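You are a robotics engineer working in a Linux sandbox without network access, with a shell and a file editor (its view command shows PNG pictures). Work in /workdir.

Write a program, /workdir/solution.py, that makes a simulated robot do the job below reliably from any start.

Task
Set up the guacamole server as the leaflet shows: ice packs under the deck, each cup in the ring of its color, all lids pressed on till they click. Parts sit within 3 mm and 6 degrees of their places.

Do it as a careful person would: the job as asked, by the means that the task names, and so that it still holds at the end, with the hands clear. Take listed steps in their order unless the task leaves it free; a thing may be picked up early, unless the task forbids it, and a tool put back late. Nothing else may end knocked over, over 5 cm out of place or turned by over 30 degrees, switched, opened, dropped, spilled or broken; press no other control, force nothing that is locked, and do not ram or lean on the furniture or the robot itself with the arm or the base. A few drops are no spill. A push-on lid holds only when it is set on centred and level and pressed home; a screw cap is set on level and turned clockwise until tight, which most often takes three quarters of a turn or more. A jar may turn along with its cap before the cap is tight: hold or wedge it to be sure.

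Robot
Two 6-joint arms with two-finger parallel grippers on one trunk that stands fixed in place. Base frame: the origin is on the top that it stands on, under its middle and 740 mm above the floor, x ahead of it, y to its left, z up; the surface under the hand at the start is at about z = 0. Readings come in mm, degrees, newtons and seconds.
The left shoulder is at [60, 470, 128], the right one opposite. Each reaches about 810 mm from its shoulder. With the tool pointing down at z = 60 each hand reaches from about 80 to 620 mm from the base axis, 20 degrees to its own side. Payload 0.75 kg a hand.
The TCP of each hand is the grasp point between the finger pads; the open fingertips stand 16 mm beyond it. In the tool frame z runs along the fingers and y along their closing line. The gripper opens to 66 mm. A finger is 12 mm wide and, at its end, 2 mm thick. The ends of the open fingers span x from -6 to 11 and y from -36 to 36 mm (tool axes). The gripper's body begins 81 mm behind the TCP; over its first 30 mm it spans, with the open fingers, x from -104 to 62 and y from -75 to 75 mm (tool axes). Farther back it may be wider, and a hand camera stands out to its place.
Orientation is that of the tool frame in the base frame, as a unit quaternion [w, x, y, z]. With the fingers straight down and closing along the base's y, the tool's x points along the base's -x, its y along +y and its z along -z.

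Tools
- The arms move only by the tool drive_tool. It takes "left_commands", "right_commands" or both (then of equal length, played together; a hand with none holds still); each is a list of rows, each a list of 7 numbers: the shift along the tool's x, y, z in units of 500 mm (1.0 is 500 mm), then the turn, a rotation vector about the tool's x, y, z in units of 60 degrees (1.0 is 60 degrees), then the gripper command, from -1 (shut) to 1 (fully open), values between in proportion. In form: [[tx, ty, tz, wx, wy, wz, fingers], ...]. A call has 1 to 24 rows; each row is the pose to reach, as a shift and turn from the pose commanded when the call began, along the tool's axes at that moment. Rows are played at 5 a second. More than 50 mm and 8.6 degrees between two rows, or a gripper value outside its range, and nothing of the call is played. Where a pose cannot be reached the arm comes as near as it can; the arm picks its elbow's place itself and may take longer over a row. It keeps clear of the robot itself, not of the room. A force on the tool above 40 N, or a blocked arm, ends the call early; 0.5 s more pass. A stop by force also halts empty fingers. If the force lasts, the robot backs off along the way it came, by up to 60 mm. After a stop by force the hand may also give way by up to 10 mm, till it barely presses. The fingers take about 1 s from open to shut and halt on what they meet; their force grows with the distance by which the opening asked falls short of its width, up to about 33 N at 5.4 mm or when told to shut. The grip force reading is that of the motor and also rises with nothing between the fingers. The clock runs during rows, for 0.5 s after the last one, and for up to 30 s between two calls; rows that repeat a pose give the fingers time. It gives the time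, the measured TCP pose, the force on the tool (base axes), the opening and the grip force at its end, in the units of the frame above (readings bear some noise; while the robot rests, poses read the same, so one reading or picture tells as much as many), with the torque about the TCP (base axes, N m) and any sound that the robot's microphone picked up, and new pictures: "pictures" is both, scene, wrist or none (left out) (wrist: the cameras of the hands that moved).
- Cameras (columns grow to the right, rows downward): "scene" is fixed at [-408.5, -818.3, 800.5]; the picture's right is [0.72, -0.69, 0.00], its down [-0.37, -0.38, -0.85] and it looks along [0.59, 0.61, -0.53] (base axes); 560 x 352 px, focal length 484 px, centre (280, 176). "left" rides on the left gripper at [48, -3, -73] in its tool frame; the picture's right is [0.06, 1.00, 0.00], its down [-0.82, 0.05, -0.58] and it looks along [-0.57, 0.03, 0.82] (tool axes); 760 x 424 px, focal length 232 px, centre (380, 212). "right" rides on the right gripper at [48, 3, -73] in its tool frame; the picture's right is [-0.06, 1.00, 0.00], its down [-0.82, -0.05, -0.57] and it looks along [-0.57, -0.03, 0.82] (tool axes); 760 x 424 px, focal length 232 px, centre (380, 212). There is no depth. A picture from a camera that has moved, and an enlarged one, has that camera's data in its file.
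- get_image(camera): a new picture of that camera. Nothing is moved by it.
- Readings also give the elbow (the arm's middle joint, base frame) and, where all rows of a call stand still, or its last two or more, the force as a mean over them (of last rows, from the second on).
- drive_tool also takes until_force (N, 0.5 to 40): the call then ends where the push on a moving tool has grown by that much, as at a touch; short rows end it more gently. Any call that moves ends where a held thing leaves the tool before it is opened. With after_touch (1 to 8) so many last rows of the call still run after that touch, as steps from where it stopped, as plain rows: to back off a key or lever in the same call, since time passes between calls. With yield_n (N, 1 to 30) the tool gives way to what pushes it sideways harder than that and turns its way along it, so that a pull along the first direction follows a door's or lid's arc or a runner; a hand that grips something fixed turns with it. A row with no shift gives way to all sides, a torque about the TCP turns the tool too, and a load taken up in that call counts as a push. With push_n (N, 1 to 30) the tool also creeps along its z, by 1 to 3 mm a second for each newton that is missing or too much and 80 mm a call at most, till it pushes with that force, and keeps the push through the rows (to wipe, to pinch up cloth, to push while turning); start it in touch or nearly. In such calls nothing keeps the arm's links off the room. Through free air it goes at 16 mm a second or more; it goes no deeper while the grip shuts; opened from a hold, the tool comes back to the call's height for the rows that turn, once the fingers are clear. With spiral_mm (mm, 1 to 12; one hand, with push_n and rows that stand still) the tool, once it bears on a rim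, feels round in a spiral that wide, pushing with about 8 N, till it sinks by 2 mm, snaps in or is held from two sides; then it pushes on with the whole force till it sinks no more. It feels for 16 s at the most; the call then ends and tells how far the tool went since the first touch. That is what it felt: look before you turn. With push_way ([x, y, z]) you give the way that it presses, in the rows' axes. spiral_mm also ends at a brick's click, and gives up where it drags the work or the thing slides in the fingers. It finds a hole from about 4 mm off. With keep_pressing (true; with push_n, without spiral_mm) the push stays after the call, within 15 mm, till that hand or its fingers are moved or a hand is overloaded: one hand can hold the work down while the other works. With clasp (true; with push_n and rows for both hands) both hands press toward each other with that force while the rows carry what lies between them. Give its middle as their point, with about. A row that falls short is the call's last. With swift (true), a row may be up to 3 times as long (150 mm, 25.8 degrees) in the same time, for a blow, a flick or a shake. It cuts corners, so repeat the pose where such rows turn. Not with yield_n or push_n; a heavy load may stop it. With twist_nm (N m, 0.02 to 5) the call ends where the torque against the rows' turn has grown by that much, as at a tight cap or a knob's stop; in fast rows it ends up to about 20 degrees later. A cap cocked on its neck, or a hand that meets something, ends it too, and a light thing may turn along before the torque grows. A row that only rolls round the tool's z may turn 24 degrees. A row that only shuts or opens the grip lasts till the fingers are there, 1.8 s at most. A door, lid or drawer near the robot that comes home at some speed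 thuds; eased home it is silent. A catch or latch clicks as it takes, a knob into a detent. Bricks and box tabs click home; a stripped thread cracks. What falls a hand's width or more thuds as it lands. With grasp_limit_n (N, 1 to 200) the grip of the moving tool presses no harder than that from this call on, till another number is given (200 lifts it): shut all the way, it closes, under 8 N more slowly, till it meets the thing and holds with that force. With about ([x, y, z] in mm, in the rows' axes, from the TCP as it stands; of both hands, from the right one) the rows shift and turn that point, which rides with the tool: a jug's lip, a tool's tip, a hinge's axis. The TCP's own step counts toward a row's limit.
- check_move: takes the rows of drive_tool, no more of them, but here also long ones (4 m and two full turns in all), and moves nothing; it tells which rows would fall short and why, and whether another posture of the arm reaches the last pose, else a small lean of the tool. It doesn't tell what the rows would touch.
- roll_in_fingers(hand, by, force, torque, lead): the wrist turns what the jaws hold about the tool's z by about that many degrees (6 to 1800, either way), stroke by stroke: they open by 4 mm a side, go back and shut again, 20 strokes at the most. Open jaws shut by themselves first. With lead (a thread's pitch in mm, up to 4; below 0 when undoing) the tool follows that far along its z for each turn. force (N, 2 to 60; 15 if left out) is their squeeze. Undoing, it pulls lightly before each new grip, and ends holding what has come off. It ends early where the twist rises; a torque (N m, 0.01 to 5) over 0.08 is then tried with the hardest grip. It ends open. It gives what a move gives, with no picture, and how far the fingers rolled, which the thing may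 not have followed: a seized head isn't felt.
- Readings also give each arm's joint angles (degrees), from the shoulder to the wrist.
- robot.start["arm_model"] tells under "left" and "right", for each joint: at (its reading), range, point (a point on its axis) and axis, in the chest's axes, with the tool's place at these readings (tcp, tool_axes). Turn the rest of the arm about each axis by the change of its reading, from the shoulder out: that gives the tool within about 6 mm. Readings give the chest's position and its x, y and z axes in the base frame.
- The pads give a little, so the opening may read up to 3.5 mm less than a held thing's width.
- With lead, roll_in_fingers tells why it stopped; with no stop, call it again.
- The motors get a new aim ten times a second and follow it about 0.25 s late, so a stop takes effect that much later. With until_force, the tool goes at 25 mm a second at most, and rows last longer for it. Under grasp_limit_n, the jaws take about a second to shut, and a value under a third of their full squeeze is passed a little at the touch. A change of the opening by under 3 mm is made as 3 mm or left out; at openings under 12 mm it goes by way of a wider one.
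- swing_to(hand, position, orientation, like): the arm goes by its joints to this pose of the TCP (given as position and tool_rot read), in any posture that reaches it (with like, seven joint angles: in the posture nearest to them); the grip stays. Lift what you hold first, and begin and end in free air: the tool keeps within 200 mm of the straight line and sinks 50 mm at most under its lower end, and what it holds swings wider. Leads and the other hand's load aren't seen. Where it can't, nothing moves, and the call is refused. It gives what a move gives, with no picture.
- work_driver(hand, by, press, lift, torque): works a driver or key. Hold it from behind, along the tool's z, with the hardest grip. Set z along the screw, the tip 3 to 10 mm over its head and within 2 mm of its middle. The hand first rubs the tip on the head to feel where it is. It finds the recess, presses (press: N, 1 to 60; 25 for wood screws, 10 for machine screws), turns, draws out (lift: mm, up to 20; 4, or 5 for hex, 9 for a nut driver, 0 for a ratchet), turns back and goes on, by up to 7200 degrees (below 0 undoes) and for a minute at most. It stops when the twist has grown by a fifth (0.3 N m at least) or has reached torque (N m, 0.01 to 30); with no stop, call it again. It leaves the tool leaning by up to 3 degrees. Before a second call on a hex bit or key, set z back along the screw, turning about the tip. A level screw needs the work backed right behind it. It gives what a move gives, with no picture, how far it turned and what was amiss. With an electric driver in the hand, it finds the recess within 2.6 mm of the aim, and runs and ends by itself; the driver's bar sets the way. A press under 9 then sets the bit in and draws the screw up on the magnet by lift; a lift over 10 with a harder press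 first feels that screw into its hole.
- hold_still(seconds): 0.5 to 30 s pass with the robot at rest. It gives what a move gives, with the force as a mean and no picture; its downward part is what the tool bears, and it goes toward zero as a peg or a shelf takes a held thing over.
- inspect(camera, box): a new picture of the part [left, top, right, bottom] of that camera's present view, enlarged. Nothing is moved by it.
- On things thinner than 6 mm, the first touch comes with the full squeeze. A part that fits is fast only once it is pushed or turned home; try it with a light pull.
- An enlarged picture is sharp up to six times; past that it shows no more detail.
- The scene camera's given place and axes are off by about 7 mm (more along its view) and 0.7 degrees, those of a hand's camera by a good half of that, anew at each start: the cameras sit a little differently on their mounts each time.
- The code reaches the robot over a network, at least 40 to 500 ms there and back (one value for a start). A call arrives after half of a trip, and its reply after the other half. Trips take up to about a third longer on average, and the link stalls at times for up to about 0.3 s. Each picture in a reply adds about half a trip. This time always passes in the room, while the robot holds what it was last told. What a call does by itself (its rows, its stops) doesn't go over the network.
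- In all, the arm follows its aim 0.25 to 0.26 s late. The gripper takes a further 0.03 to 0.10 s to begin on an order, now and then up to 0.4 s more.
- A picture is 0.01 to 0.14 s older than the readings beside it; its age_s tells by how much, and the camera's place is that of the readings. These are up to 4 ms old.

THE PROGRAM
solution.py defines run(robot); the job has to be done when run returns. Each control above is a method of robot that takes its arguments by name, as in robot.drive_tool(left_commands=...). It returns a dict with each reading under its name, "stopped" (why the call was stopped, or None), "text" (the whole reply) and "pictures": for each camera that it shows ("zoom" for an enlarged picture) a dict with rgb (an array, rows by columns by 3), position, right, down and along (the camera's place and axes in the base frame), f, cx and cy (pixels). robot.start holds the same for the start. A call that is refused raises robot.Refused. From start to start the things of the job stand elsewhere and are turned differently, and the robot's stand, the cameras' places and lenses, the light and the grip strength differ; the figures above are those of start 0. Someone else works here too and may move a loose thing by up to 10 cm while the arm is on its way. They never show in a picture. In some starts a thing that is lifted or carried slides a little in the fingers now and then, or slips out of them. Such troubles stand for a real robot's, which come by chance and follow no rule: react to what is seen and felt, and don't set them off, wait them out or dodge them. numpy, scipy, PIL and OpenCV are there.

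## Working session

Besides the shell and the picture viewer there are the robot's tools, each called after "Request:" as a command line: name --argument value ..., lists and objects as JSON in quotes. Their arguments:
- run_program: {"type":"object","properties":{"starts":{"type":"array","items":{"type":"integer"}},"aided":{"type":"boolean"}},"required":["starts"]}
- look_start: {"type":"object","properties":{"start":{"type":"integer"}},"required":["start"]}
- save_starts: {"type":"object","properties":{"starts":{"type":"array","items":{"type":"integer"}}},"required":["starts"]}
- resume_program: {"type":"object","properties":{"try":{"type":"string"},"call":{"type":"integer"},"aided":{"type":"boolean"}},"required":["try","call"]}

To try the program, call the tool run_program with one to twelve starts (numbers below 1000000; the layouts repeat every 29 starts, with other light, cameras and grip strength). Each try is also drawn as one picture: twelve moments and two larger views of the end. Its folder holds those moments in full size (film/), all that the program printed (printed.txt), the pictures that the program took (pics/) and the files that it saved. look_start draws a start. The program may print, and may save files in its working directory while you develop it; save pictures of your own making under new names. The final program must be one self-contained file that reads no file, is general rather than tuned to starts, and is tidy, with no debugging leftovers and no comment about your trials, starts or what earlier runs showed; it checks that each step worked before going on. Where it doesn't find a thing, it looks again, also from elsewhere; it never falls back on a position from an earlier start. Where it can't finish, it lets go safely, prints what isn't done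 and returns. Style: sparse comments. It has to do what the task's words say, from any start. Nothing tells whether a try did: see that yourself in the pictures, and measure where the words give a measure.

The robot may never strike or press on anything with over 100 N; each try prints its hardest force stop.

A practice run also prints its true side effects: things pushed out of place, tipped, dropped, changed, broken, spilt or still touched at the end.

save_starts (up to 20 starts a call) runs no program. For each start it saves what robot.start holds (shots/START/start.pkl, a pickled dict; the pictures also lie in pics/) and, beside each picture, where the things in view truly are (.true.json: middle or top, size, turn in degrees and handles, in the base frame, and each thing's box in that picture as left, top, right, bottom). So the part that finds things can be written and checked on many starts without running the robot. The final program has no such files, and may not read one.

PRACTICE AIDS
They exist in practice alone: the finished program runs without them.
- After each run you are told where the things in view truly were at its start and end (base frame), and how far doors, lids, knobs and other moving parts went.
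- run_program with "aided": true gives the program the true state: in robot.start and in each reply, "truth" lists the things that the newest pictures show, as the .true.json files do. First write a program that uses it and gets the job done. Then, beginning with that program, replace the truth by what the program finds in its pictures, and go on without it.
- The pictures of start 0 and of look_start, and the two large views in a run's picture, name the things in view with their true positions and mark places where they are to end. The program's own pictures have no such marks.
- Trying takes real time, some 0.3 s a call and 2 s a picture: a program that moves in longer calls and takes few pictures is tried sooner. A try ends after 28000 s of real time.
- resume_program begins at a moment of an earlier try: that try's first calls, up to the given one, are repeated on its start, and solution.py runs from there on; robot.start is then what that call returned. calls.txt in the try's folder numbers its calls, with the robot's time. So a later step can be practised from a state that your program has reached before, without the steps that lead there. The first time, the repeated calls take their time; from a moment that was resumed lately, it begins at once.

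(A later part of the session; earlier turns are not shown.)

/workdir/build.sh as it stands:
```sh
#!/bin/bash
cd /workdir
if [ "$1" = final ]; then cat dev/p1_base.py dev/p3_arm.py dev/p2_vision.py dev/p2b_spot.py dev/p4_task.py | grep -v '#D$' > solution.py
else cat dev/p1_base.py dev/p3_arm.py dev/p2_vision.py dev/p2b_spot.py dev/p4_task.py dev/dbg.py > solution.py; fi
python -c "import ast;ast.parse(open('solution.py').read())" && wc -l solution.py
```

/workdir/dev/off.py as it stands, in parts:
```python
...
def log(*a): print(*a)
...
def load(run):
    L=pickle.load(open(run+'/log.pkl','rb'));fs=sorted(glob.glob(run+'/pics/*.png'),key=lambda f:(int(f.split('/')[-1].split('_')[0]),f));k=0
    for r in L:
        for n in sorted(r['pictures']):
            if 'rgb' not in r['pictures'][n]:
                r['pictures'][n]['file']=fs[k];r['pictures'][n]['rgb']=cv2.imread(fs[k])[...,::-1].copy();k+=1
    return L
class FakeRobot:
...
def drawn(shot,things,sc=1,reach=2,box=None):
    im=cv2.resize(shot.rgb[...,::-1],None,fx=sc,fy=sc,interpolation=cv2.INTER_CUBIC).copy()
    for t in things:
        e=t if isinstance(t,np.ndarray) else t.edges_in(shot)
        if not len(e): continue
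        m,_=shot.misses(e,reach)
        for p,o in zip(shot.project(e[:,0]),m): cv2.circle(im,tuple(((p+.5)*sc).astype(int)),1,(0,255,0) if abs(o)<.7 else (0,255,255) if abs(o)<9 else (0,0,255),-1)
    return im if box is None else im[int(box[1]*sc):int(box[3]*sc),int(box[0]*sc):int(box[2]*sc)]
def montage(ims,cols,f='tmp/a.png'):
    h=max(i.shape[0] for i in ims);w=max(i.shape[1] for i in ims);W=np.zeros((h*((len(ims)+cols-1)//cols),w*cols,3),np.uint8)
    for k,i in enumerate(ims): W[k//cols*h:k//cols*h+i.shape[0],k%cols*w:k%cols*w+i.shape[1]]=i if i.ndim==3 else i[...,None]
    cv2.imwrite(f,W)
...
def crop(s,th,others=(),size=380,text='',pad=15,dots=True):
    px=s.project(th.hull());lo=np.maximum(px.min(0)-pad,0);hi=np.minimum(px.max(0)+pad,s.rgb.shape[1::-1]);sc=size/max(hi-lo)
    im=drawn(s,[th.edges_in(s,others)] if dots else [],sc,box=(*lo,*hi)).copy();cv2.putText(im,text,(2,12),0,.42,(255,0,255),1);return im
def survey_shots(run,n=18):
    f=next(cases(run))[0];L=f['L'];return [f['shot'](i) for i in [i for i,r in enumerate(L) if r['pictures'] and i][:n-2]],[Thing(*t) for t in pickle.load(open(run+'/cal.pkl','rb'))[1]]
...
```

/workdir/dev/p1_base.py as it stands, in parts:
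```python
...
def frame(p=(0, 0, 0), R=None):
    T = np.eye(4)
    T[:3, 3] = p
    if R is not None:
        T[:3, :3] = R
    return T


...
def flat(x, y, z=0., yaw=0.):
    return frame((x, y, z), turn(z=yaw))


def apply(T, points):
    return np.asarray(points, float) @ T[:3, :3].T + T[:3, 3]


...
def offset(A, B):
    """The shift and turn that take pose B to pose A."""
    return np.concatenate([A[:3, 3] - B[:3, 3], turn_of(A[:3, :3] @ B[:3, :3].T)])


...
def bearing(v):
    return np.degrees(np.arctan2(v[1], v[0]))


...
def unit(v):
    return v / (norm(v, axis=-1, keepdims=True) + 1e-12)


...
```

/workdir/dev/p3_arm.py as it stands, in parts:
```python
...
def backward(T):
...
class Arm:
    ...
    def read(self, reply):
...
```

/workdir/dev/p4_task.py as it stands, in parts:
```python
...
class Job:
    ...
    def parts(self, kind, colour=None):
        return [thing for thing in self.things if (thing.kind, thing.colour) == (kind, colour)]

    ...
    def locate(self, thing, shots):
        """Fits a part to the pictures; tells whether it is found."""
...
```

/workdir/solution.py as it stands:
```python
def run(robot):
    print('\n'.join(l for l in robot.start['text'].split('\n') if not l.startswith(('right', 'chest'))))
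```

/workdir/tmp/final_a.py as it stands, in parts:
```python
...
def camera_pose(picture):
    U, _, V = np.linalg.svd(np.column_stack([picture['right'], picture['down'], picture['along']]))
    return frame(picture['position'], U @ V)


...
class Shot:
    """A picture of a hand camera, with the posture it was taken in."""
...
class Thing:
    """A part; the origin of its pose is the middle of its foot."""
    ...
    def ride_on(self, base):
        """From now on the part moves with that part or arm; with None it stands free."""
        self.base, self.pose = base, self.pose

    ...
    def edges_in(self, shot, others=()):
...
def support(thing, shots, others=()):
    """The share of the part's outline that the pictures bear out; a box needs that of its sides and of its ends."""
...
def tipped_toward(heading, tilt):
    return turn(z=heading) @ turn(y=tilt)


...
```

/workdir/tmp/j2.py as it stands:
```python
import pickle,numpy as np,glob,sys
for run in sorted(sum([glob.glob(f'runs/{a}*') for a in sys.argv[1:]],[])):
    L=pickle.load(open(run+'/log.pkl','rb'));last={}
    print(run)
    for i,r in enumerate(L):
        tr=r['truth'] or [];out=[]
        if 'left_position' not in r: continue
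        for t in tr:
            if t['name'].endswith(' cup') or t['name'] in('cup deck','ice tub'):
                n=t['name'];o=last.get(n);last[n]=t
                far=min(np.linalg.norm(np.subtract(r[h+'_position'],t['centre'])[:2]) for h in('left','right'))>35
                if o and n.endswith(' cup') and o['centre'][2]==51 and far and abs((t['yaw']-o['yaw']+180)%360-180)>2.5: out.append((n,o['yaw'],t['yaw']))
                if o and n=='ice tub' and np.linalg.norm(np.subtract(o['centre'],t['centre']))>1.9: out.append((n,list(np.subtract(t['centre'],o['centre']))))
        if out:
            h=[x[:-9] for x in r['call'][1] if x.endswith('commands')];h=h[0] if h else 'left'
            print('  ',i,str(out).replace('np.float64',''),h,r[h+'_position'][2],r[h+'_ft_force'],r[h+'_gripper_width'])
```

```bash
cd /workdir; cat > tmp/jolts.py <<'EOF'
import glob,pickle,numpy as np
n=0
for f in sorted(glob.glob('runs/0[2-4]*/log.pkl')):
    L=pickle.load(open(f,'rb'));last={};seen=0
    for i,c in enumerate(L):
        if 'snap' in c['text']: n+=1
        for t in c['truth'] or []:
            if t['name'].endswith(' cup'):
                p=last.get(t['name'])
                if p and p[1]['centre'][2]==51:
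                    d=(t['yaw']-p[1]['yaw']+180)%360-180
                    near=min(np.linalg.norm(np.array(k[h+'_position'])-np.array(p[1]['centre'])-[0,0,45]) for k in L[p[0]:i+1] for h in('left','right'))
                    mv=np.linalg.norm(np.subtract(t['centre'],p[1]['centre']))
                    if near>45 and (abs(d)>18 or mv>12): print(f[5:-8],p[0],i,t['name'],d,round(mv),round(near))
                last[t['name']]=(i,t)
print(n,'snaps')
EOF
python tmp/jolts.py; sed -n '/^def fallen_poses/,/^def /p;/^def colour_overlap/,/^def /p' dev/p2b_spot.py | head -70; grep -n "^def \|^class " dev/p2b_spot.py; cat dev/off.py
```

```text
020_start0 268 269 green cup -7.0 14 102
020_start0 268 269 purple cup -34.0 20 161
020_start0 269 270 red cup 63.0 10 75
020_start0 270 271 green cup 56.0 17 105
020_start0 270 271 purple cup 28.0 0 162
021_start22 321 322 white cup -99.0 155 88
025_start35 315 316 yellow cup -42.0 2 85
025_start35 316 317 green cup 87.0 2 60
025_start35 316 317 purple cup -112.0 2 132
029_start36 443 444 green cup -22.0 8 108
029_start36 443 444 yellow cup -21.0 10 152
035_start35 26 27 green cup -32.0 11 72
035_start35 26 27 purple cup -149.0 15 144
035_start35 26 27 yellow cup 101.0 13 81
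035_start35 26 27 white cup 81.0 17 165
036_start35 11 12 green cup 48.0 24 63
036_start35 11 12 purple cup -55.0 28 135
036_start35 11 12 yellow cup 17.0 380 82
036_start35 11 12 white cup 5.0 27 158
045_start66 455 456 purple cup -26.0 3 75
290 snaps
def fallen_poses(cup, shots, others):
    """The poses near its own that fit a cup best when it may lie anyhow."""
    region = cup.place + [[-50], [50]]
    blobs = [blob for floor in range(0, 81, 10) for blob in spot('blob', cup.colour, shots, region, floor, 0.3)]
    middles, tries = [], []
    for _, blob in sorted(blobs, key=lambda blob: -blob[0]):
        middle = apply(blob.pose, 28 * UP)
        if all(norm(middle - other) > 30 for other in middles):
            middles.append(middle)
    for middle, tilt in itertools.product(middles[:3], (0, 22, 45, 70, 95, 180)):
        for heading in np.linspace(0, 360, int(1.5 + 13 * np.sin(np.radians(tilt))), endpoint=False):
            cup.pose = frame(middle, tipped_toward(heading, tilt)) @ frame(-27 * UP)
            tries.append((fit(cup, shots, (8, 8, 8, 8, 8, 8), others, frame(middle), (12, 9, 6, 4, 2)), cup.pose))
    log('fallen', [(round(s, 2), b.pose[:3, 3]) for s, b in blobs][:8], [(round(s, 2), apply(T, 23 * UP).round(), round(tilt_of(T)), round(bearing(T[:3, 2]))) for s, T in sorted(tries, key=lambda pair: -pair[0])[:8]])  #D
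    return [T for _, T in sorted(tries, key=lambda pair: -pair[0])[:2]]


def rough_calibration(arms, shots):
9:def pattern(kind, colour):
31:def ground(region, cell, z=0.):
36:def from_above(shots, colour, points):
47:def spot(kind, colour, shots, region=TABLE, floor=0., least=0.5):
76:def tipped_toward(heading, tilt):
80:def fallen_poses(cup, shots, others):
97:def rough_calibration(arms, shots):
136:def fine_calibration(arms, shots, things):
142:class Clutter:
# offline helpers: exec(open('dev/off.py').read())
import os;os.environ['OPENBLAS_NUM_THREADS']='1'
import pickle,glob,json,sys,time
for _f in ['p1_base','p2_vision','p2b_spot','p3_arm','p4_task']:
    if os.path.exists(f'/workdir/dev/{_f}.py'): exec(compile(open(f'/workdir/dev/{_f}.py').read(),_f,'exec'))
np.set_printoptions(precision=2,suppress=True,linewidth=220,legacy='1.25')
def log(*a): print(*a)
def note(*a,**k): pass
def load(run):
    L=pickle.load(open(run+'/log.pkl','rb'));fs=sorted(glob.glob(run+'/pics/*.png'),key=lambda f:(int(f.split('/')[-1].split('_')[0]),f));k=0
    for r in L:
        for n in sorted(r['pictures']):
            if 'rgb' not in r['pictures'][n]:
                r['pictures'][n]['file']=fs[k];r['pictures'][n]['rgb']=cv2.imread(fs[k])[...,::-1].copy();k+=1
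    return L
class FakeRobot:
    def __init__(s,L): s.start=L[0]
def true_things(tr):
    out=[]
    for t in tr:
        n=t['name'];kind={'ice tub':'tub','ice pack':'pack','cup deck':'deck','cup lid':'lid'}.get(n,'cup' if n.endswith(' cup') else None)
        if kind: out.append(Thing(kind,flat(*t['centre'][:2],t['foot_top_z'][0],t['yaw']),n.split()[0] if kind=='cup' else None))
    return out
def all_truth(L):
    out=[]
    for r in L:
        for t in r.get('truth') or []:
            if not any(o['name']==t['name'] and norm(np.subtract(o['centre'],t['centre']))<20 for o in out): out.append(t)
    return out
def shots_of(L,mount=True):
    arms={h:Arm(FakeRobot(L),h) for h in('left','right')};shots=[]
    for i,r in enumerate(L):
        for h,a in arms.items():
            if h+'_position' in r: a.read(r)
            p=r['pictures'].get(h)
            if 'zoom' in r['pictures'] and r.get('call',(0,{}))[1].get('camera')==h: p=r['pictures']['zoom']
            if p is not None:
                s=Shot(a,p);s.i=i;s.rgb=p['rgb'];shots.append(s)
                if i==0 and mount: fit_mount(s)
    return list(arms.values()),shots
def drawn(shot,things,sc=1,reach=2,box=None):
    im=cv2.resize(shot.rgb[...,::-1],None,fx=sc,fy=sc,interpolation=cv2.INTER_CUBIC).copy()
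    for t in things:
        e=t if isinstance(t,np.ndarray) else t.edges_in(shot)
        if not len(e): continue
        m,_=shot.misses(e,reach)
        for p,o in zip(shot.project(e[:,0]),m): cv2.circle(im,tuple(((p+.5)*sc).astype(int)),1,(0,255,0) if abs(o)<.7 else (0,255,255) if abs(o)<9 else (0,0,255),-1)
    return im if box is None else im[int(box[1]*sc):int(box[3]*sc),int(box[0]*sc):int(box[2]*sc)]
def montage(ims,cols,f='tmp/a.png'):
    h=max(i.shape[0] for i in ims);w=max(i.shape[1] for i in ims);W=np.zeros((h*((len(ims)+cols-1)//cols),w*cols,3),np.uint8)
    for k,i in enumerate(ims): W[k//cols*h:k//cols*h+i.shape[0],k%cols*w:k%cols*w+i.shape[1]]=i if i.ndim==3 else i[...,None]
    cv2.imwrite(f,W)
def with_cal(run,st):
    L=load(run);arms,shots=shots_of(L,False);c=pickle.load(open(f'tmp/cal{st}.pkl','rb'))
    for a,(e,m) in zip(arms,c[0]): a.errors,a.mount=e,m
    for s in shots:
        s.update();r=L[s.i]['pictures'];s.name=(r.get('zoom') or r[s.arm.hand])['file'].split('/')[-1][:-4]
    return L,arms,{s.name:s for s in shots},[Thing(*t) for t in c[1]]
def ray(s,u): return unit(s.pose[:3,:3]@np.append((np.array(u)-s.centre)/s.f,1))
def at_z(s,u,z): d=ray(s,u);return s.pose[:3,3]+d*(z-s.pose[2,3])/d[2]

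def cases(run,tags=None,kinds=None):
    """every logged fit of a run: (record, shot, thing, things, truth of thing, G)"""
    L=pickle.load(open(run+'/log.pkl','rb'));fs=sorted(glob.glob(run+'/pics/*.png'),key=lambda f:(int(f.split('/')[-1].split('_')[0]),f));k=0
    for r in L:
        for n in sorted(r['pictures']): r['pictures'][n]['file']=fs[k];k+=1
    cal=pickle.load(open(run+'/cal.pkl','rb'));G=cal[3]
    arms={h:Arm(FakeRobot(L),h) for h in('left','right')}
    for a,(e,m) in zip(arms.values(),cal[0]): a.errors,a.mount=e,m
    def shot(i):
        r=L[i];h=[h for h in arms if h in r['pictures']][0];a=arms[h];a.read(r if h+'_position' in r else L[i-1]);p=dict(r['pictures'][h]);p['rgb']=cv2.imread(p['file'])[...,::-1].copy()
        s=Shot(a,p);s.i=i;s.rgb=p['rgb'];s.tool=a.pose;return s
    for i in [i for i,r in enumerate(L) if r['pictures'] and i][:16]: shot(i)
    for f in pickle.load(open(run+'/fits.pkl','rb')):
        things=[Thing(*t) for t in f['things']];th=things[f['k']]
        if f['k']<0 or tags and f['tag'] not in tags or kinds and th.kind not in kinds: continue
        i=max(j for j in range(f['i']+1) if L[j]['pictures'])
        p=apply(G@th.pose,MID[th.kind]*UP);c=[t for t in L[i]['truth'] or [] if NAMES.get(t['name'],t['name'])==th.name.replace('closed ','')]
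        t=dict(min(c,key=lambda t:norm(t['centre']-p))) if c else None
        if t: t['mid']=apply(inv(G),t['centre'])
        f['run']=run[5:8]+run[14:];f['L']=L;f['G']=G;f['shot']=shot
        yield f,shot(i),th,things,t
NAMES={'ice tub':'tub','ice pack':'pack','cup deck':'deck','cup lid':'lid'};MID=dict(tub=25,pack=10,deck=17.5,lid=10.5,cup=23);MID['closed cup']=23
def crop(s,th,others=(),size=380,text='',pad=15,dots=True):
    px=s.project(th.hull());lo=np.maximum(px.min(0)-pad,0);hi=np.minimum(px.max(0)+pad,s.rgb.shape[1::-1]);sc=size/max(hi-lo)
    im=drawn(s,[th.edges_in(s,others)] if dots else [],sc,box=(*lo,*hi)).copy();cv2.putText(im,text,(2,12),0,.42,(255,0,255),1);return im
def survey_shots(run,n=18):
    f=next(cases(run))[0];L=f['L'];return [f['shot'](i) for i in [i for i,r in enumerate(L) if r['pictures'] and i][:n-2]],[Thing(*t) for t in pickle.load(open(run+'/cal.pkl','rb'))[1]]
def resumed_shots(run,base):
    """all wrist shots of a resumed run by call number, with the logged fits"""
    L=pickle.load(open(run+'/log.pkl','rb'));fs=sorted(glob.glob(run+'/pics/*.png'),key=lambda f:(int(f.split('/')[-1].split('_')[0]),f))
    arms={s.arm.hand:s.arm for s in survey_shots(base)[0]};n=sum(len(r['pictures']) for r in L[1:]);fs=iter(fs[len(fs)-n:]);out={}
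    for i,r in list(enumerate(L))[1:]:
        for h in r['pictures']:
            a=arms[h];a.read(r if h+'_position' in r else L[i-1]);p=dict(r['pictures'][h],rgb=cv2.imread(next(fs))[...,::-1].copy());s=out[i]=Shot(a,p);s.i=i;s.rgb=p['rgb'];s.truth=r['truth']
    return out,pickle.load(open(run+'/fits.pkl','rb')),pickle.load(open(base+'/cal.pkl','rb'))[3]
```

Request:
resume_program --try "050_start1009" --call 599

```text
start 1009: the program ran to its end; ended at 1202 s after 0 calls; force stops 0; side effects: server white lid is still touched; picture: runs/060_start1009/film.png
truly, at the start (base frame, mm): ice tub middle [235.0, 244.0, 25.0], turned 176.0 degrees; ice pack middle [511.0, 483.0, 10.0], turned -135.0 degrees; ice pack middle [439.0, 299.0, 10.0], turned 26.0 degrees; cup deck middle [308.0, 558.0, 18.0], turned 0.0 degrees; green cup middle [539.0, -82.0, 23.0], turned 76.0 degrees; red cup middle [420.0, -53.0, 23.0], turned 109.0 degrees; purple cup middle [134.0, -263.0, 23.0], turned -142.0 degrees; yellow cup middle [482.0, -173.0, 23.0], turned -66.0 degrees; white cup middle [218.0, 27.0, 23.0], turned -11.0 degrees; cup lid middle [333.0, 48.0, 11.0], turned 115.0 degrees; cup lid middle [123.0, -137.0, 11.0], turned 45.0 degrees; cup lid middle [289.0, -189.0, 11.0], turned -6.0 degrees; cup lid middle [384.0, -163.0, 11.0], turned 91.0 degrees; cup lid middle [457.0, 102.0, 11.0], turned 137.0 degrees; tall glass middle [427.0, -380.0, 45.0], turned -90.0 degrees; tall glass middle [342.0, -380.0, 45.0], turned -90.0 degrees
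truly, at the end (base frame, mm): ice tub middle [236.0, 238.0, 25.0], turned 178.0 degrees; cup deck middle [236.0, 238.0, 61.0], turned 178.0 degrees; green cup middle [234.0, 193.0, 51.0], turned -76.0 degrees; red cup middle [305.0, 190.0, 51.0], turned 147.0 degrees; purple cup middle [163.0, 196.0, 51.0], turned 68.0 degrees; yellow cup middle [312.0, 266.0, 110.0], turned 177.0 degrees; white cup middle [166.0, 273.0, 51.0], turned -37.0 degrees; cup lid middle [166.0, 273.0, 78.0], turned 95.0 degrees; cup lid middle [163.0, 196.0, 78.0], turned 70.0 degrees; cup lid middle [234.0, 193.0, 78.0], turned 3.0 degrees; cup lid middle [305.0, 190.0, 78.0], turned 148.0 degrees; cup lid middle [308.0, 259.0, 136.0], turned -15.0 degrees; tall glass middle [342.0, -380.0, 45.0], turned -90.0 degrees; sprouting rack middle [317.0, -570.0, 41.0], turned -90.0 degrees; pit collar middle [254.0, -380.0, 12.0], turned -90.0 degrees; tall glass middle [427.0, -380.0, 45.0], turned -90.0 degrees
time_s: 1201.2
left_position: [309.1, 264.0, 152.1]
left_tool_rot: [-0.318, 0.66, 0.556, 0.392]
left_ft_force: [0.3, -0.3, 3.3]
left_mean force: [0.49, -0.78, 2.82]
left_wrist_torque: [0.24, -0.02, 0.03]
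left_gripper_width: 11.5
left_grasp_force: 33.0
left_joint angles: [60.1, 21.8, 0.0, 94.9, -37.7, 111.8, -37.8]
left_elbow: [142.9, 325.1, 384.1]
left joints allow a turn about the tool's z of: [130.0, -210.0]
```

Request:
resume_program --try "050_start1009" --call 611

```text
start 1009: the program ran to its end; ended at 1238 s after 0 calls; force stops 0; side effects: server white lid is still touched; picture: runs/061_start1009/film.png
truly, at the start (base frame, mm): ice tub middle [235.0, 244.0, 25.0], turned 176.0 degrees; ice pack middle [511.0, 483.0, 10.0], turned -135.0 degrees; ice pack middle [439.0, 299.0, 10.0], turned 26.0 degrees; cup deck middle [308.0, 558.0, 18.0], turned 0.0 degrees; green cup middle [539.0, -82.0, 23.0], turned 76.0 degrees; red cup middle [420.0, -53.0, 23.0], turned 109.0 degrees; purple cup middle [134.0, -263.0, 23.0], turned -142.0 degrees; yellow cup middle [482.0, -173.0, 23.0], turned -66.0 degrees; white cup middle [218.0, 27.0, 23.0], turned -11.0 degrees; cup lid middle [333.0, 48.0, 11.0], turned 115.0 degrees; cup lid middle [123.0, -137.0, 11.0], turned 45.0 degrees; cup lid middle [289.0, -189.0, 11.0], turned -6.0 degrees; cup lid middle [384.0, -163.0, 11.0], turned 91.0 degrees; cup lid middle [457.0, 102.0, 11.0], turned 137.0 degrees; tall glass middle [427.0, -380.0, 45.0], turned -90.0 degrees; tall glass middle [342.0, -380.0, 45.0], turned -90.0 degrees
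truly, at the end (base frame, mm): ice tub middle [236.0, 238.0, 25.0], turned 178.0 degrees; cup deck middle [235.0, 239.0, 61.0], turned 178.0 degrees; green cup middle [233.0, 192.0, 51.0], turned -76.0 degrees; red cup middle [305.0, 191.0, 51.0], turned 148.0 degrees; purple cup middle [162.0, 196.0, 51.0], turned 69.0 degrees; yellow cup middle [260.0, 235.0, 94.0], turned -44.0 degrees; white cup middle [163.0, 275.0, 51.0], turned -37.0 degrees; cup lid middle [163.0, 275.0, 78.0], turned 95.0 degrees; cup lid middle [162.0, 196.0, 78.0], turned 71.0 degrees; cup lid middle [238.0, 195.0, 86.0], turned 6.0 degrees; cup lid middle [305.0, 191.0, 78.0], turned 148.0 degrees; cup lid middle [272.0, 216.0, 108.0], turned 113.0 degrees; tall glass middle [342.0, -380.0, 45.0], turned -90.0 degrees; sprouting rack middle [317.0, -570.0, 41.0], turned -90.0 degrees; pit collar middle [254.0, -380.0, 12.0], turned -90.0 degrees; tall glass middle [427.0, -380.0, 45.0], turned -90.0 degrees
time_s: 1237.9
left_position: [266.0, 210.5, 130.1]
left_tool_rot: [-0.562, -0.105, 0.817, -0.08]
left_ft_force: [1.9, -0.2, 3.2]
left_wrist_torque: [0.06, -0.28, 0.1]
left_gripper_width: 0.0
left_grasp_force: 25.9
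left_joint angles: [28.6, 27.2, 0.0, 96.6, 44.1, 111.2, 37.5]
left_elbow: [227.1, 378.9, 368.0]
left joints allow a turn about the tool's z of: [210.0, -130.0]
heard: pop
stopped in row 15 (left hand): the held thing left the tool; the commanded pose is now the measured one
```

```bash
cd /workdir; sed -n 1,79p dev/p2b_spot.py; cat dev/ed.py; cat dev/rep.sh
```

```text
# ---------------------------------------------------------------- finding

ROOM = np.array([[-150., -800.], [760., 800.]])
TABLE = np.array([[-60., -540.], [690., 660.]])
SYMMETRY = {'tub': 180, 'pack': 180, 'deck': 360}
PARTS = [('tub', None, 1), ('deck', None, 1), ('pack', None, 2), ('lid', None, 5)] + [('cup', c, 1) for c in RINGS]


def pattern(kind, colour):
    """Bands around a box: colour, whether it belongs there, height, middle, half size, from, to."""
    o = (0, 0)
    if kind == 'tub':
        return [('brown', 1, 50, o, (115, 83), -20, 0), ('brown', 0, 50, o, (115, 83), 2, 22)]
    if kind == 'pack':
        return [('blue', 1, 17, o, (26, 65), -30, 0), ('blue', 0, 17, o, (26, 65), 2, 14)]
    if kind == 'deck':
        return [(c, 1, 12, RINGS[c], o, 25.5, 32.5) for c in RINGS] + [('dark', 1, 12, (0, -30), (36, 50), -24, 0)]
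    if kind == 'ring':
        return [(colour, 1, 12, o, o, 26, 32), (colour, 0, 12, o, o, 0, 21), ('dark', 1, 12, o, o, 34, 39)]
    if kind == 'lid':
        return [('edge', 1, 20, o, o, 6.5, 9.5), ('even', 1, 9, o, o, 17, 26), ('edge', 1, 5, o, o, 30.5, 34),
                ('even', 1, 5, o, o, 39, 46)]
    if kind in ('blob', 'closed cup'):
        name = colour.replace('white', 'pale')
        return [(name, 1, 28, o, o, 0, 18), (name, 1, 28, o, o, 18, 29), (name, 0, 28, o, o, 34, 48)]
    if colour == 'white':
        return [('cream', 1, 43, o, o, 0, 23), ('cream', 0, 43, o, o, 29, 40), ('grey', 1, 43, o, o, 34, 46)]
    return [(colour, 1, 45, o, o, 0, 20), (colour, 1, 45, o, o, 20, 28), (colour, 0, 45, o, o, 30, 42)]


def ground(region, cell, z=0.):
    x, y = np.meshgrid(*(np.arange(low, high, cell) for low, high in np.transpose(region)))
    return np.dstack([x, y, np.full_like(x, z)])


def from_above(shots, colour, points):
    """How much of the colour the pictures show at these points; steep, near views count most."""
    total, weights = 0.25e-3, 1e-3
    for shot in shots:
        pixels, rays = shot.project(points), shot.pose[:3, 3] - points
        weight = sample(shot.free, pixels, cv2.INTER_NEAREST) * np.maximum(unit(rays)[..., 2] - 0.4, 0) ** 2
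        total = total + weight * sample(np.float32(shot.mask(colour)), pixels)
        weights = weights + weight
    return (total / weights).astype(np.float32), np.float32(1e-3 / weights)


def spot(kind, colour, shots, region=TABLE, floor=0., least=0.5):
    """Places where the pictures show such a part, the likeliest first, as (score, part)."""
    cell = 2.5 if kind not in SYMMETRY else 4.
    span = np.ceil((RADII[kind] + 25) / cell) * cell
    region = region + np.array([[-span], [span]])
    bands, views = pattern(kind, colour), {}
    for name, _, z, *_ in bands:
        if (name, z) not in views:
            views[name, z] = from_above(shots, name, ground(region, cell, floor + z))
    best, yaws = 0, 0
    for yaw in range(0, SYMMETRY.get(kind, 1), 3 if len(shots) > 1 or kind == 'deck' else 5):
        around, score = (ground([[-span] * 2, [span + 1] * 2], cell) @ turn(z=yaw))[..., :2], 1
        for name, wanted, z, middle, half, start, end in bands:
            beyond = abs(around - middle) - half
            distance = norm(np.maximum(beyond, 0), axis=2) + np.minimum(beyond.max(2), 0)
            kernel = np.float32((distance >= start) & (distance <= end))
            share, unseen = views[name, z]
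            match = cv2.filter2D(share if wanted else 1 - share - 0.25 * unseen, -1, kernel / kernel.sum())
            score = score * np.maximum(match, 0.05)
        best, yaws = np.maximum(score, best), np.where(score > best, yaw, yaws)
    score, points, found = best ** (1.5 / len(bands)), ground(region, cell, floor), []
    score *= ((points[..., :2] > region[0] + span) & (points[..., :2] < region[1] - span)).all(2)
    while score.max() > least and len(found) < 12:
        at = np.unravel_index(score.argmax(), score.shape)
        found.append((score[at], Thing(kind, flat(*points[at], yaws[at]), colour)))
        score[norm(points - points[at], axis=2) < RADII[kind] + 20] = 0
    return found


def tipped_toward(heading, tilt):
    return turn(z=heading) @ turn(y=tilt)


def sub(f,a,b):
    f='/workdir/dev/'+{'1':'p1_base','2':'p2_vision','s':'p2b_spot','3':'p3_arm','4':'p4_task','d':'dbg'}[f]+'.py'
    s=open(f).read(); assert s.count(a)==1,(f,a,s.count(a)); open(f,'w').write(s.replace(a,b))
def swap(f,a,z,b):
    f='/workdir/dev/'+{'1':'p1_base','2':'p2_vision','s':'p2b_spot','3':'p3_arm','4':'p4_task','d':'dbg'}[f]+'.py'
    s=open(f).read(); assert s.count(a)==1,(f,a,s.count(a)); i=s.index(a); j=s.index(z,i+1) if z else len(s); open(f,'w').write(s[:i]+b+s[j:])
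date; python dev/sum.py $1 q | cut -c1-200; python tmp/j2.py $1 | grep -B1 -v "^runs"; grep "ODD" runs/$1*/log.txt | sed 's/  */ /g;s/runs.0.._//;s/.log.txt//' | cut -c1-150
```

```bash
cd /workdir; cat runs/*/log.txt | grep -o "heard.*" | sort | uniq -c; ./build.sh
```

```text
    298 heard: snap
      3 heard: thud
1581 solution.py
```

Request:
run_program --starts '[1009]' --aided true

```text
start 1009: the program ran to its end; ended at 1137 s after 584 calls; force stops 0; side effects: none; picture: runs/062_start1009/film.png
truly, at the start (base frame, mm): ice tub middle [235.0, 244.0, 25.0], turned 176.0 degrees; ice pack middle [511.0, 483.0, 10.0], turned -135.0 degrees; ice pack middle [439.0, 299.0, 10.0], turned 26.0 degrees; cup deck middle [308.0, 558.0, 18.0], turned 0.0 degrees; green cup middle [539.0, -82.0, 23.0], turned 76.0 degrees; red cup middle [420.0, -53.0, 23.0], turned 109.0 degrees; purple cup middle [134.0, -263.0, 23.0], turned -142.0 degrees; yellow cup middle [482.0, -173.0, 23.0], turned -66.0 degrees; white cup middle [218.0, 27.0, 23.0], turned -11.0 degrees; cup lid middle [333.0, 48.0, 11.0], turned 115.0 degrees; cup lid middle [123.0, -137.0, 11.0], turned 45.0 degrees; cup lid middle [289.0, -189.0, 11.0], turned -6.0 degrees; cup lid middle [384.0, -163.0, 11.0], turned 91.0 degrees; cup lid middle [457.0, 102.0, 11.0], turned 137.0 degrees; tall glass middle [427.0, -380.0, 45.0], turned -90.0 degrees; tall glass middle [342.0, -380.0, 45.0], turned -90.0 degrees
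truly, at the end (base frame, mm): ice tub middle [235.0, 245.0, 25.0], turned 176.0 degrees; cup deck middle [235.0, 245.0, 61.0], turned 176.0 degrees; green cup middle [232.0, 199.0, 51.0], turned 145.0 degrees; red cup middle [303.0, 194.0, 51.0], turned 119.0 degrees; purple cup middle [160.0, 205.0, 51.0], turned -131.0 degrees; yellow cup middle [309.0, 272.0, 51.0], turned 23.0 degrees; white cup middle [165.0, 283.0, 51.0], turned -1.0 degrees; cup lid middle [165.0, 283.0, 78.0], turned 107.0 degrees; cup lid middle [160.0, 205.0, 78.0], turned 71.0 degrees; cup lid middle [232.0, 199.0, 78.0], turned 4.0 degrees; cup lid middle [303.0, 194.0, 78.0], turned 146.0 degrees; cup lid middle [309.0, 272.0, 78.0], turned 149.0 degrees; tall glass middle [342.0, -380.0, 45.0], turned -90.0 degrees; sprouting rack middle [317.0, -570.0, 41.0], turned -90.0 degrees; pit collar middle [254.0, -380.0, 12.0], turned -90.0 degrees; tall glass middle [427.0, -380.0, 45.0], turned -90.0 degrees
The server is set up.
```

```bash
cd /workdir; bash dev/rep.sh 062; python dev/resume.py 062_start1009 9999 'deck.pose=nudged(deck.pose,np.array([1,-7,0,0,0,2.]));job.arms[1].parked=True;job.review()' | tail -1
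```

```text
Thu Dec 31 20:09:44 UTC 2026
== 062_start1009 The server is set up. | packs [(0, -1, 0, 0), (0, -1, 0, 0)] snaps 5 downs [2, 2, 5, 5] relays 5 maxF 26 [584 1137s] cpu 63.54
[131 295s] rub [-0.53 0.53 -4.57] [-2.2 3.4 24.3] ODD
[139 306s] ODD search base tub 1
1581 solution.py
```

Request:
resume_program --try "050_start1009" --call 546 --aided true

```text
start 1009: the program ran to its end; ended at 1237 s after 77 calls; force stops 0; side effects: none; picture: runs/063_start1009/film.png
truly, at the start (base frame, mm): ice tub middle [235.0, 244.0, 25.0], turned 176.0 degrees; ice pack middle [511.0, 483.0, 10.0], turned -135.0 degrees; ice pack middle [439.0, 299.0, 10.0], turned 26.0 degrees; cup deck middle [308.0, 558.0, 18.0], turned 0.0 degrees; green cup middle [539.0, -82.0, 23.0], turned 76.0 degrees; red cup middle [420.0, -53.0, 23.0], turned 109.0 degrees; purple cup middle [134.0, -263.0, 23.0], turned -142.0 degrees; yellow cup middle [482.0, -173.0, 23.0], turned -66.0 degrees; white cup middle [218.0, 27.0, 23.0], turned -11.0 degrees; cup lid middle [333.0, 48.0, 11.0], turned 115.0 degrees; cup lid middle [123.0, -137.0, 11.0], turned 45.0 degrees; cup lid middle [289.0, -189.0, 11.0], turned -6.0 degrees; cup lid middle [384.0, -163.0, 11.0], turned 91.0 degrees; cup lid middle [457.0, 102.0, 11.0], turned 137.0 degrees; tall glass middle [427.0, -380.0, 45.0], turned -90.0 degrees; tall glass middle [342.0, -380.0, 45.0], turned -90.0 degrees
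truly, at the end (base frame, mm): ice tub middle [236.0, 238.0, 25.0], turned 178.0 degrees; cup deck middle [236.0, 238.0, 61.0], turned 178.0 degrees; green cup middle [234.0, 193.0, 51.0], turned -76.0 degrees; red cup middle [305.0, 190.0, 51.0], turned 147.0 degrees; purple cup middle [163.0, 196.0, 51.0], turned 68.0 degrees; yellow cup middle [309.0, 269.0, 51.0], turned -88.0 degrees; white cup middle [166.0, 273.0, 51.0], turned -37.0 degrees; cup lid middle [166.0, 273.0, 78.0], turned 95.0 degrees; cup lid middle [163.0, 196.0, 78.0], turned 70.0 degrees; cup lid middle [234.0, 193.0, 78.0], turned 3.0 degrees; cup lid middle [305.0, 190.0, 78.0], turned 148.0 degrees; cup lid middle [309.0, 269.0, 78.0], turned 79.0 degrees; tall glass middle [342.0, -380.0, 45.0], turned -90.0 degrees; sprouting rack middle [317.0, -570.0, 41.0], turned -90.0 degrees; pit collar middle [254.0, -380.0, 12.0], turned -90.0 degrees; tall glass middle [427.0, -380.0, 45.0], turned -90.0 degrees
The yellow closed cup has left its ring.
```

```bash
cd /workdir; grep -v "miss\|rub" runs/063_start1009/log.txt | sed 's/  */ /g' | cut -c1-330 | head -90
```

```text
[2 1072s] route left 2.62 [165.55 192.4 197.82] [236.59 191.36 196.94] 
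[4 1075s] locate deck 0.88 [ 0. 0.9 -0. 0. -0. -0.2] err [-0.5 1.4 -0.7] tilt 0 0.1
[4 1075s] sits purple closed cup 0.7 [ 0.5 0.5 -0.4 -0.1 -0. -0. ] err [-0.7 0.7 -0.7] tilt 0 0.1
[4 1075s] SITS purple closed cup 0.7 0.68 -0.34 
[4 1075s] route left 2.62 [309.29 186.9 197.92] [237.42 189.65 197.87] 
[6 1078s] locate deck 0.85 [-0.2 -0.2 0. 0. -0. -0.1] err [-0.8 1.2 -0.6] tilt 0 0.1
[6 1078s] sits red closed cup 0.88 [-0.8 0.4 1.3 -0.2 -0.1 -0. ] err [-0.5 0.9 1.3] tilt 0 0.3
[6 1078s] SITS red closed cup 0.88 0.88 1.48 
[6 1078s] route left 2.62 [237.03 190.03 197.85] [273.16 188.47 197.88] 
[8 1081s] locate deck 0.8 [ 0.4 -0.3 -0.2 0. 0. 0. ] err [-0.4 1. -0.8] tilt 0 0.1
[8 1081s] sits green closed cup 0.84 [-0. 0.7 0.5 -0.2 -0. -0. ] err [-0.2 0.8 0.1] tilt 0 0.2
[8 1081s] SITS green closed cup 0.84 0.72 0.64 
[8 1081s] route left 2.62 [169.22 272.07 197.56] [203.13 231.05 197.71] 
[10 1084s] locate deck 0.92 [0.2 0.4 0.3 0. 0. 0.1] err [-0.2 1.3 -0.5] tilt 0 0.1
[10 1084s] sits white closed cup 0.9 [ 1. -1.3 -1. 0. -0.1 -0. ] err [ 0. 0.7 -1.1] tilt 0 0.2
[10 1084s] SITS white closed cup 0.9 1.62 -0.89 
[10 1084s] route left 2.62 [313.22 265.77 198.04] [241.22 268.92 197.8 ] 
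[12 1087s] locate deck 0.96 [-0.3 -0.1 0.1 0. -0. -0. ] err [-0.6 1.2 -0.5] tilt 0 0.1
[12 1087s] sits yellow closed cup 0.27 [-1.6 0.8 0.4 -0. -0.1 -0. ] err [-79.1 -46.7 24.6] tilt 74 0.2
[12 1087s] SITS yellow closed cup 0.27 1.82 0.56 
[12 1087s] route left 2.62 [312.86 265.6 198.16] [313.04 265.68 198.1 ] 
[14 1091s] locate deck 0.91 [-0.2 -0.2 -0.2 -0. -0. -0.1] err [-0.7 1. -0.7] tilt 0 0.1
[14 1091s] sits yellow closed cup 0.29 [-1.4 0.4 -0.4 -0.1 0. -0. ] err [-78.9 -47.3 23.6] tilt 74 0.1
[14 1091s] SITS yellow closed cup 0.29 1.43 -0.33 ODD
[14 1091s] route left 2.62 [312.71 265.34 197.93] [312.79 265.47 198.05] 
[17 1098s] locate deck 0.94 [ 0.4 0.4 -0.4 -0.2 -0.1 -0.2] err [-0.4 1.4 -1.1] tilt 0 0.2
[17 1098s] sits yellow closed cup 0.26 [-1.1 0.2 -0.7 0.1 -0.1 0. ] err [-78.2 -47.4 22.8] tilt 74 0.2
[17 1098s] SITS yellow closed cup 0.26 1.09 -0.6 ODD
[17 1098s] route left 2.62 [349.93 298.5 150. ] [331.32 281.92 173.97] 
[19 1102s] route left 2.62 [273.34 297.17 150. ] [311.63 297.84 150. ] 
[22 1109s] route left 2.62 [287.94 221.98 150. ] [280.64 259.57 150. ] 
[24 1114s] locate yellow closed cup 0.19 [ 0.2 -0. -2.9 -0. -0. -0. ] err [-78. -47.4 20. ] tilt 74 0.3
[24 1114s] locate yellow closed cup 0.33 [-2.8 -2.7 -5.4 -2.7 4.1 -0. ] err [-79.4 -49. 17.3] tilt 74 4.7
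[24 1114s] locate2 yellow closed cup 0.16 [71.2 45.7 0. 0. 0.2 2.8] err [-7.3 -1.1 22.9] tilt 74 0.0
[24 1114s] locate2 yellow closed cup 0.16 [76.7 40. 1.4 -5.7 -4.9 2.9] err [-3.9 -4.6 24. ] tilt 74 7.6
[24 1114s] locate2 yellow closed cup 0.35 [ 81.2 49.3 -27.6 -0. 0.3 2.8] err [ 2.7 2.6 -4.8] tilt 74 0.1
[24 1114s] locate2 yellow closed cup 0.45 [ 73.6 50.4 -27.3 1.1 8.2 2.8] err [-1.7 3.3 -4.7] tilt 74 8.0
[24 1114s] locate2 yellow closed cup 0.11 [71.7 45.5 -1.6 -0. 0.3 2.8] err [-6.8 -1.3 21.2] tilt 74 0.0
[24 1114s] locate2 yellow closed cup 0.14 [73.6 39.2 -4. -6.2 -1.1 2.8] err [-5.5 -5.1 18.7] tilt 74 6.4
[24 1114s] fallen [] []
[24 1114s] route left 2.62 [423.81 353.37 150. ] [355.87 287.67 150. ] 
[27 1124s] route left 2.62 [349.75 333.77 150. ] [386.78 343.57 150. ] 
[30 1131s] route left 2.62 [381.91 264.24 150. ] [365.83 299.01 150. ] 
[32 1136s] locate yellow closed cup 0.27 [-2.8 2. 0. 0. -0. -0. ] err [ 1.5 2. -4. ] tilt 74 0.0
[32 1136s] locate yellow closed cup 0.32 [-6.1 7.9 1.1 6.6 3.2 0. ] err [-0.6 5.3 -3.1] tilt 74 7.3
[32 1136s] locate2 yellow closed cup 0.27 [-3.8 0.1 1.5 -0. 0. 0. ] err [ 0.6 0.2 -2.5] tilt 74 0.0
[32 1136s] locate2 yellow closed cup 0.32 [ 2.1 -3.2 3.2 -3.4 -5.7 0. ] err [ 4.2 -1.8 -1. ] tilt 74 6.6
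[32 1136s] locate2 yellow closed cup 0.18 [-3.5 -3.2 24.3 -0. 0. 0. ] err [ 0.8 -3.1 20.3] tilt 74 0.0
[32 1136s] locate2 yellow closed cup 0.19 [-4. -2.8 22.7 0.4 0.2 -0. ] err [ 0.5 -3. 18.7] tilt 74 0.5
[32 1136s] fallen [(0.73, array([392.5, 310. , 0. ])), (0.73, array([390. , 312.5, 10. ])), (0.66, array([390., 310., 20.])), (0.57, array([390. , 307.5, 30. ])), (0.48, array([387.5, 305. , 40. ])), (0.39, array([382.5, 302.5, 50. ])), (0.31, array([380. , 302.5, 60. ]))] [(0.48, array([391., 309., 20.]), 61, 110), (0.47, array
[32 1136s] locate2 yellow closed cup 0.5 [ 4.8 -22.2 8.9 -57.6 45.6 109.5] err [ 1.2 -3.7 -7. ] tilt 74 61.1
[32 1136s] plan yellow closed cup [399.83 290.31] direct 12.17 best 12.17 left 30.0 False
[32 1136s] route left 2.62 [376.9 343.26 116.9 ] [379.41 303.75 133.45] 
[35 1151s] locate yellow closed cup 0.33 [-1. 1.1 0. -0.2 -0.1 -1.7] err [ 0.7 -2.3 -7. ] tilt 74 61.3
[35 1151s] locate2 yellow closed cup 0.16 [-8.6 10.3 -8.9 56.8 22.6 -3.2] err [ 0.6 -11.8 -4. ] tilt 74 0.0
[35 1151s] route left 2.62 [430.52 329.78 150. ] [403.71 336.52 133.45] 
[37 1156s] route left 2.62 [355.63 313.68 150. ] [393.08 321.73 150. ] 
[40 1163s] route left 2.62 [384.49 242.73 150. ] [370.06 278.21 150. ] 
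[42 1168s] locate yellow closed cup 0.38 [-1.3 0.8 1.1 0.2 0.1 -3. ] err [ 0.9 -2.5 -5.8] tilt 74 60.9
[42 1168s] locate yellow closed cup 0.45 [-1.2 1.3 1.2 1.2 5.1 -0.7] err [ 1.2 -2.5 -4.8] tilt 74 58.1
[42 1168s] route left 2.62 [379.99 343.95 113.05] [382.24 293.34 131.52] 
[47 1180s] still yellow closed cup 0.43 [-3.53 1.84 2.38 0.21 0.09 -3.21] ODD
[51 1188s] gripped yellow closed cup 14.4 [ 0.57 0.54 -0.5 -0.07 -0.34 0.41]
[52 1190s] TRUE in hand yellow closed cup [-19.5 -0.1 38.4] tilt 74 [386.0, 316.0, 81.0] w 14.4
[53 1191s] in hand yellow closed cup 0.94 [ -5.8 -0.7 -9. 0.4 -16.3 0.4] err [-0.8 0.6 0.7] tilt 74 74.4
[53 1191s] route left 4.5 [327.64 266.21 148.55] [353.82 305.08 180. ] 
[55 1198s] in hand yellow closed cup 0.89 [0.3 0. 0.3 0.1 0.3 0.1] err [-1.1 1.2 0. ] tilt 1 0.2
[55 1198s] locate deck 0.86 [-0.4 0. 0.5 0.1 0. 0.1] err [-0.8 1.4 -0.6] tilt 0 0.1
[61 1208s] down yellow closed cup [-0.7 0.6 0.1 0.2 -0.1 -0.2] F [ 0.3 -2. 17.1]
[64 1214s] 
[64 1214s] route left 2.62 [312.61 265.81 198.07] [319.59 266.31 157.87] 
[66 1218s] locate deck 0.98 [ 0.1 -0. -0.1 0. 0. -0.1] err [-0.7 1.4 -0.7] tilt 0 0.1
[66 1218s] sits yellow closed cup 0.92 [ 0.1 0.5 1. -0.1 -0.1 -0. ] err [-0.4 1.1 0.9] tilt 0 0.2
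[66 1218s] SITS yellow closed cup 0.92 0.53 1.16 
[66 1218s] route left 2.62 [165.13 193.66 197.62] [238.87 229.73 197.84] 
[68 1222s] locate deck 0.92 [ 0.1 -0.3 -0.2 -0.1 0.1 0.1] err [-0.5 1.2 -0.9] tilt 0 0.1
[68 1222s] sits purple closed cup 0.76 [ 0.6 0.1 -0.9 -0.3 -0. -0. ] err [-0.6 0.1 -1.3] tilt 0 0.3
[68 1222s] SITS purple closed cup 0.76 0.64 -0.71 
[68 1222s] route left 2.62 [309.26 186.65 197.64] [237.2 190.16 197.63] 
[70 1225s] locate deck 0.9 [ 0.2 0.4 0. 0. -0. -0.1] err [-0.4 1.6 -0.9] tilt 0 0.1
[70 1225s] sits red closed cup 0.9 [-0.4 0.1 0.5 -0.2 -0.3 -0. ] err [0.2 1. 0.2] tilt 0 0.4
[70 1225s] SITS red closed cup 0.9 0.46 0.72 
[70 1225s] route left 2.62 [237.42 190.37 197.62] [273.34 188.51 197.63] 
[72 1227s] locate deck 0.91 [ 0.2 -0.3 -0.1 0. -0.1 0.1] err [-0.2 1.3 -1. ] tilt 0 0.1
[72 1227s] sits green closed cup 0.78 [ 0.1 0.5 0.2 -0.2 0. -0. ] err [ 0.2 0.9 -0.3] tilt 0 0.2
[72 1227s] SITS green closed cup 0.78 0.49 0.33 
[72 1227s] route left 2.62 [169.36 272.31 197.4 ] [203.39 231.34 197.51] 
[74 1230s] locate deck 0.98 [-0.1 0.1 0.4 0. 0.1 0.1] err [-0.3 1.4 -0.6] tilt 0 0.1
[74 1230s] sits white closed cup 0.96 [ 1.2 -1.5 -1.6 0. -0.1 -0. ] err [ 0.1 0.5 -1.7] tilt 0 0.2
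[74 1230s] SITS white closed cup 0.96 1.91 -1.47 
```

```bash
cd /workdir; cat > tmp/o9.py <<'EOF'
exec(open('dev/off.py').read())
base='runs/062_start1009'
L=pickle.load(open(base+'/log.pkl','rb'));cal=pickle.load(open(base+'/cal.pkl','rb'));G=cal[3]
arms={s.arm.hand:s.arm for s in survey_shots(base)[0]}
nominal={h:Arm(FakeRobot(L),h).mount for h in arms}
def pic(n,run='runs/050_start1009'):
    f=glob.glob(f'{run}/pics/{n:03d}_*.json')[0];h=f.split('_')[-1][:-5];p=json.load(open(f));p['rgb']=cv2.imread(f[:-4]+'png')[...,::-1].copy()
    a=arms[h];a.q=backward(frame(-a.shoulder)@camera_pose(p)@inv(nominal[h]));a.width=WID.get(n,66)
    s=Shot(a,p);s.rgb=p['rgb'];s.i=n;return s
WID={654:12,656:11.5,713:40,716:40,729:40,732:40,647:40,799:40}
F=pickle.load(open('runs/063_start1009/fits.pkl','rb'))
def state():
    things=[Thing(*t) for t in F[-1]['things']]
    job=Job.__new__(Job);job.things=things;job.arms=list(arms.values());deck=job.parts('deck')[0]
    for t in things:
        if t is not deck and t.colour!='yellow': t.ride_on(deck)
    return job,deck,[t for t in things if t.colour=='yellow'][0]
def lying(c,l): 
    c,l=apply(inv(G),np.array(c,float)),apply(inv(G),np.array(l,float));d=unit(l-c)
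    return frame(c,tipped_toward(bearing(d),np.degrees(np.arccos(d[2]))))@frame(-23*UP)
EOF
cat > tmp/o10.py <<'EOF'
exec(open('tmp/o9.py').read())
def note(tag,thing=None,share=None,before=None,**k): print(tag,thing.name,round(share,2),offset(thing.pose,before))
job,deck,cup=state();cup.pose=flat(300,470,200,0)
S=[pic(n) for n in(659,662,665)]
print(job.locate(deck,S));ims=[drawn(s,[deck.edges_in(s,job.things)],.66) for s in S]
for ns,T in (((623,626,630),lying((386,317,27),(376,340,34))),((675,678,680),lying((301,264,77),(324,277,77)))):
    job,deck,cup=state();S=[pic(n) for n in ns];cup.pose=T
    print(support(cup,S,job.things),fit(cup,S,ANYHOW,job.things,reaches=(5,4,3,2,2)),offset(cup.pose,T))
    ims+=[crop(s,cup,job.things,400) for s in S]
montage(ims,3)
EOF
python tmp/o10.py
```

```text
locate deck 0.75 [-0.9  -1.27  1.15 -0.36 -0.13 -0.07]
True
0.45874587458745875 0.8084415584415584 [-1.09  0.31  1.34 -2.64  2.61 -0.71]
0.2125 0.275 [-0.52  0.37 -2.07  0.52 -0.73  0.38]
```

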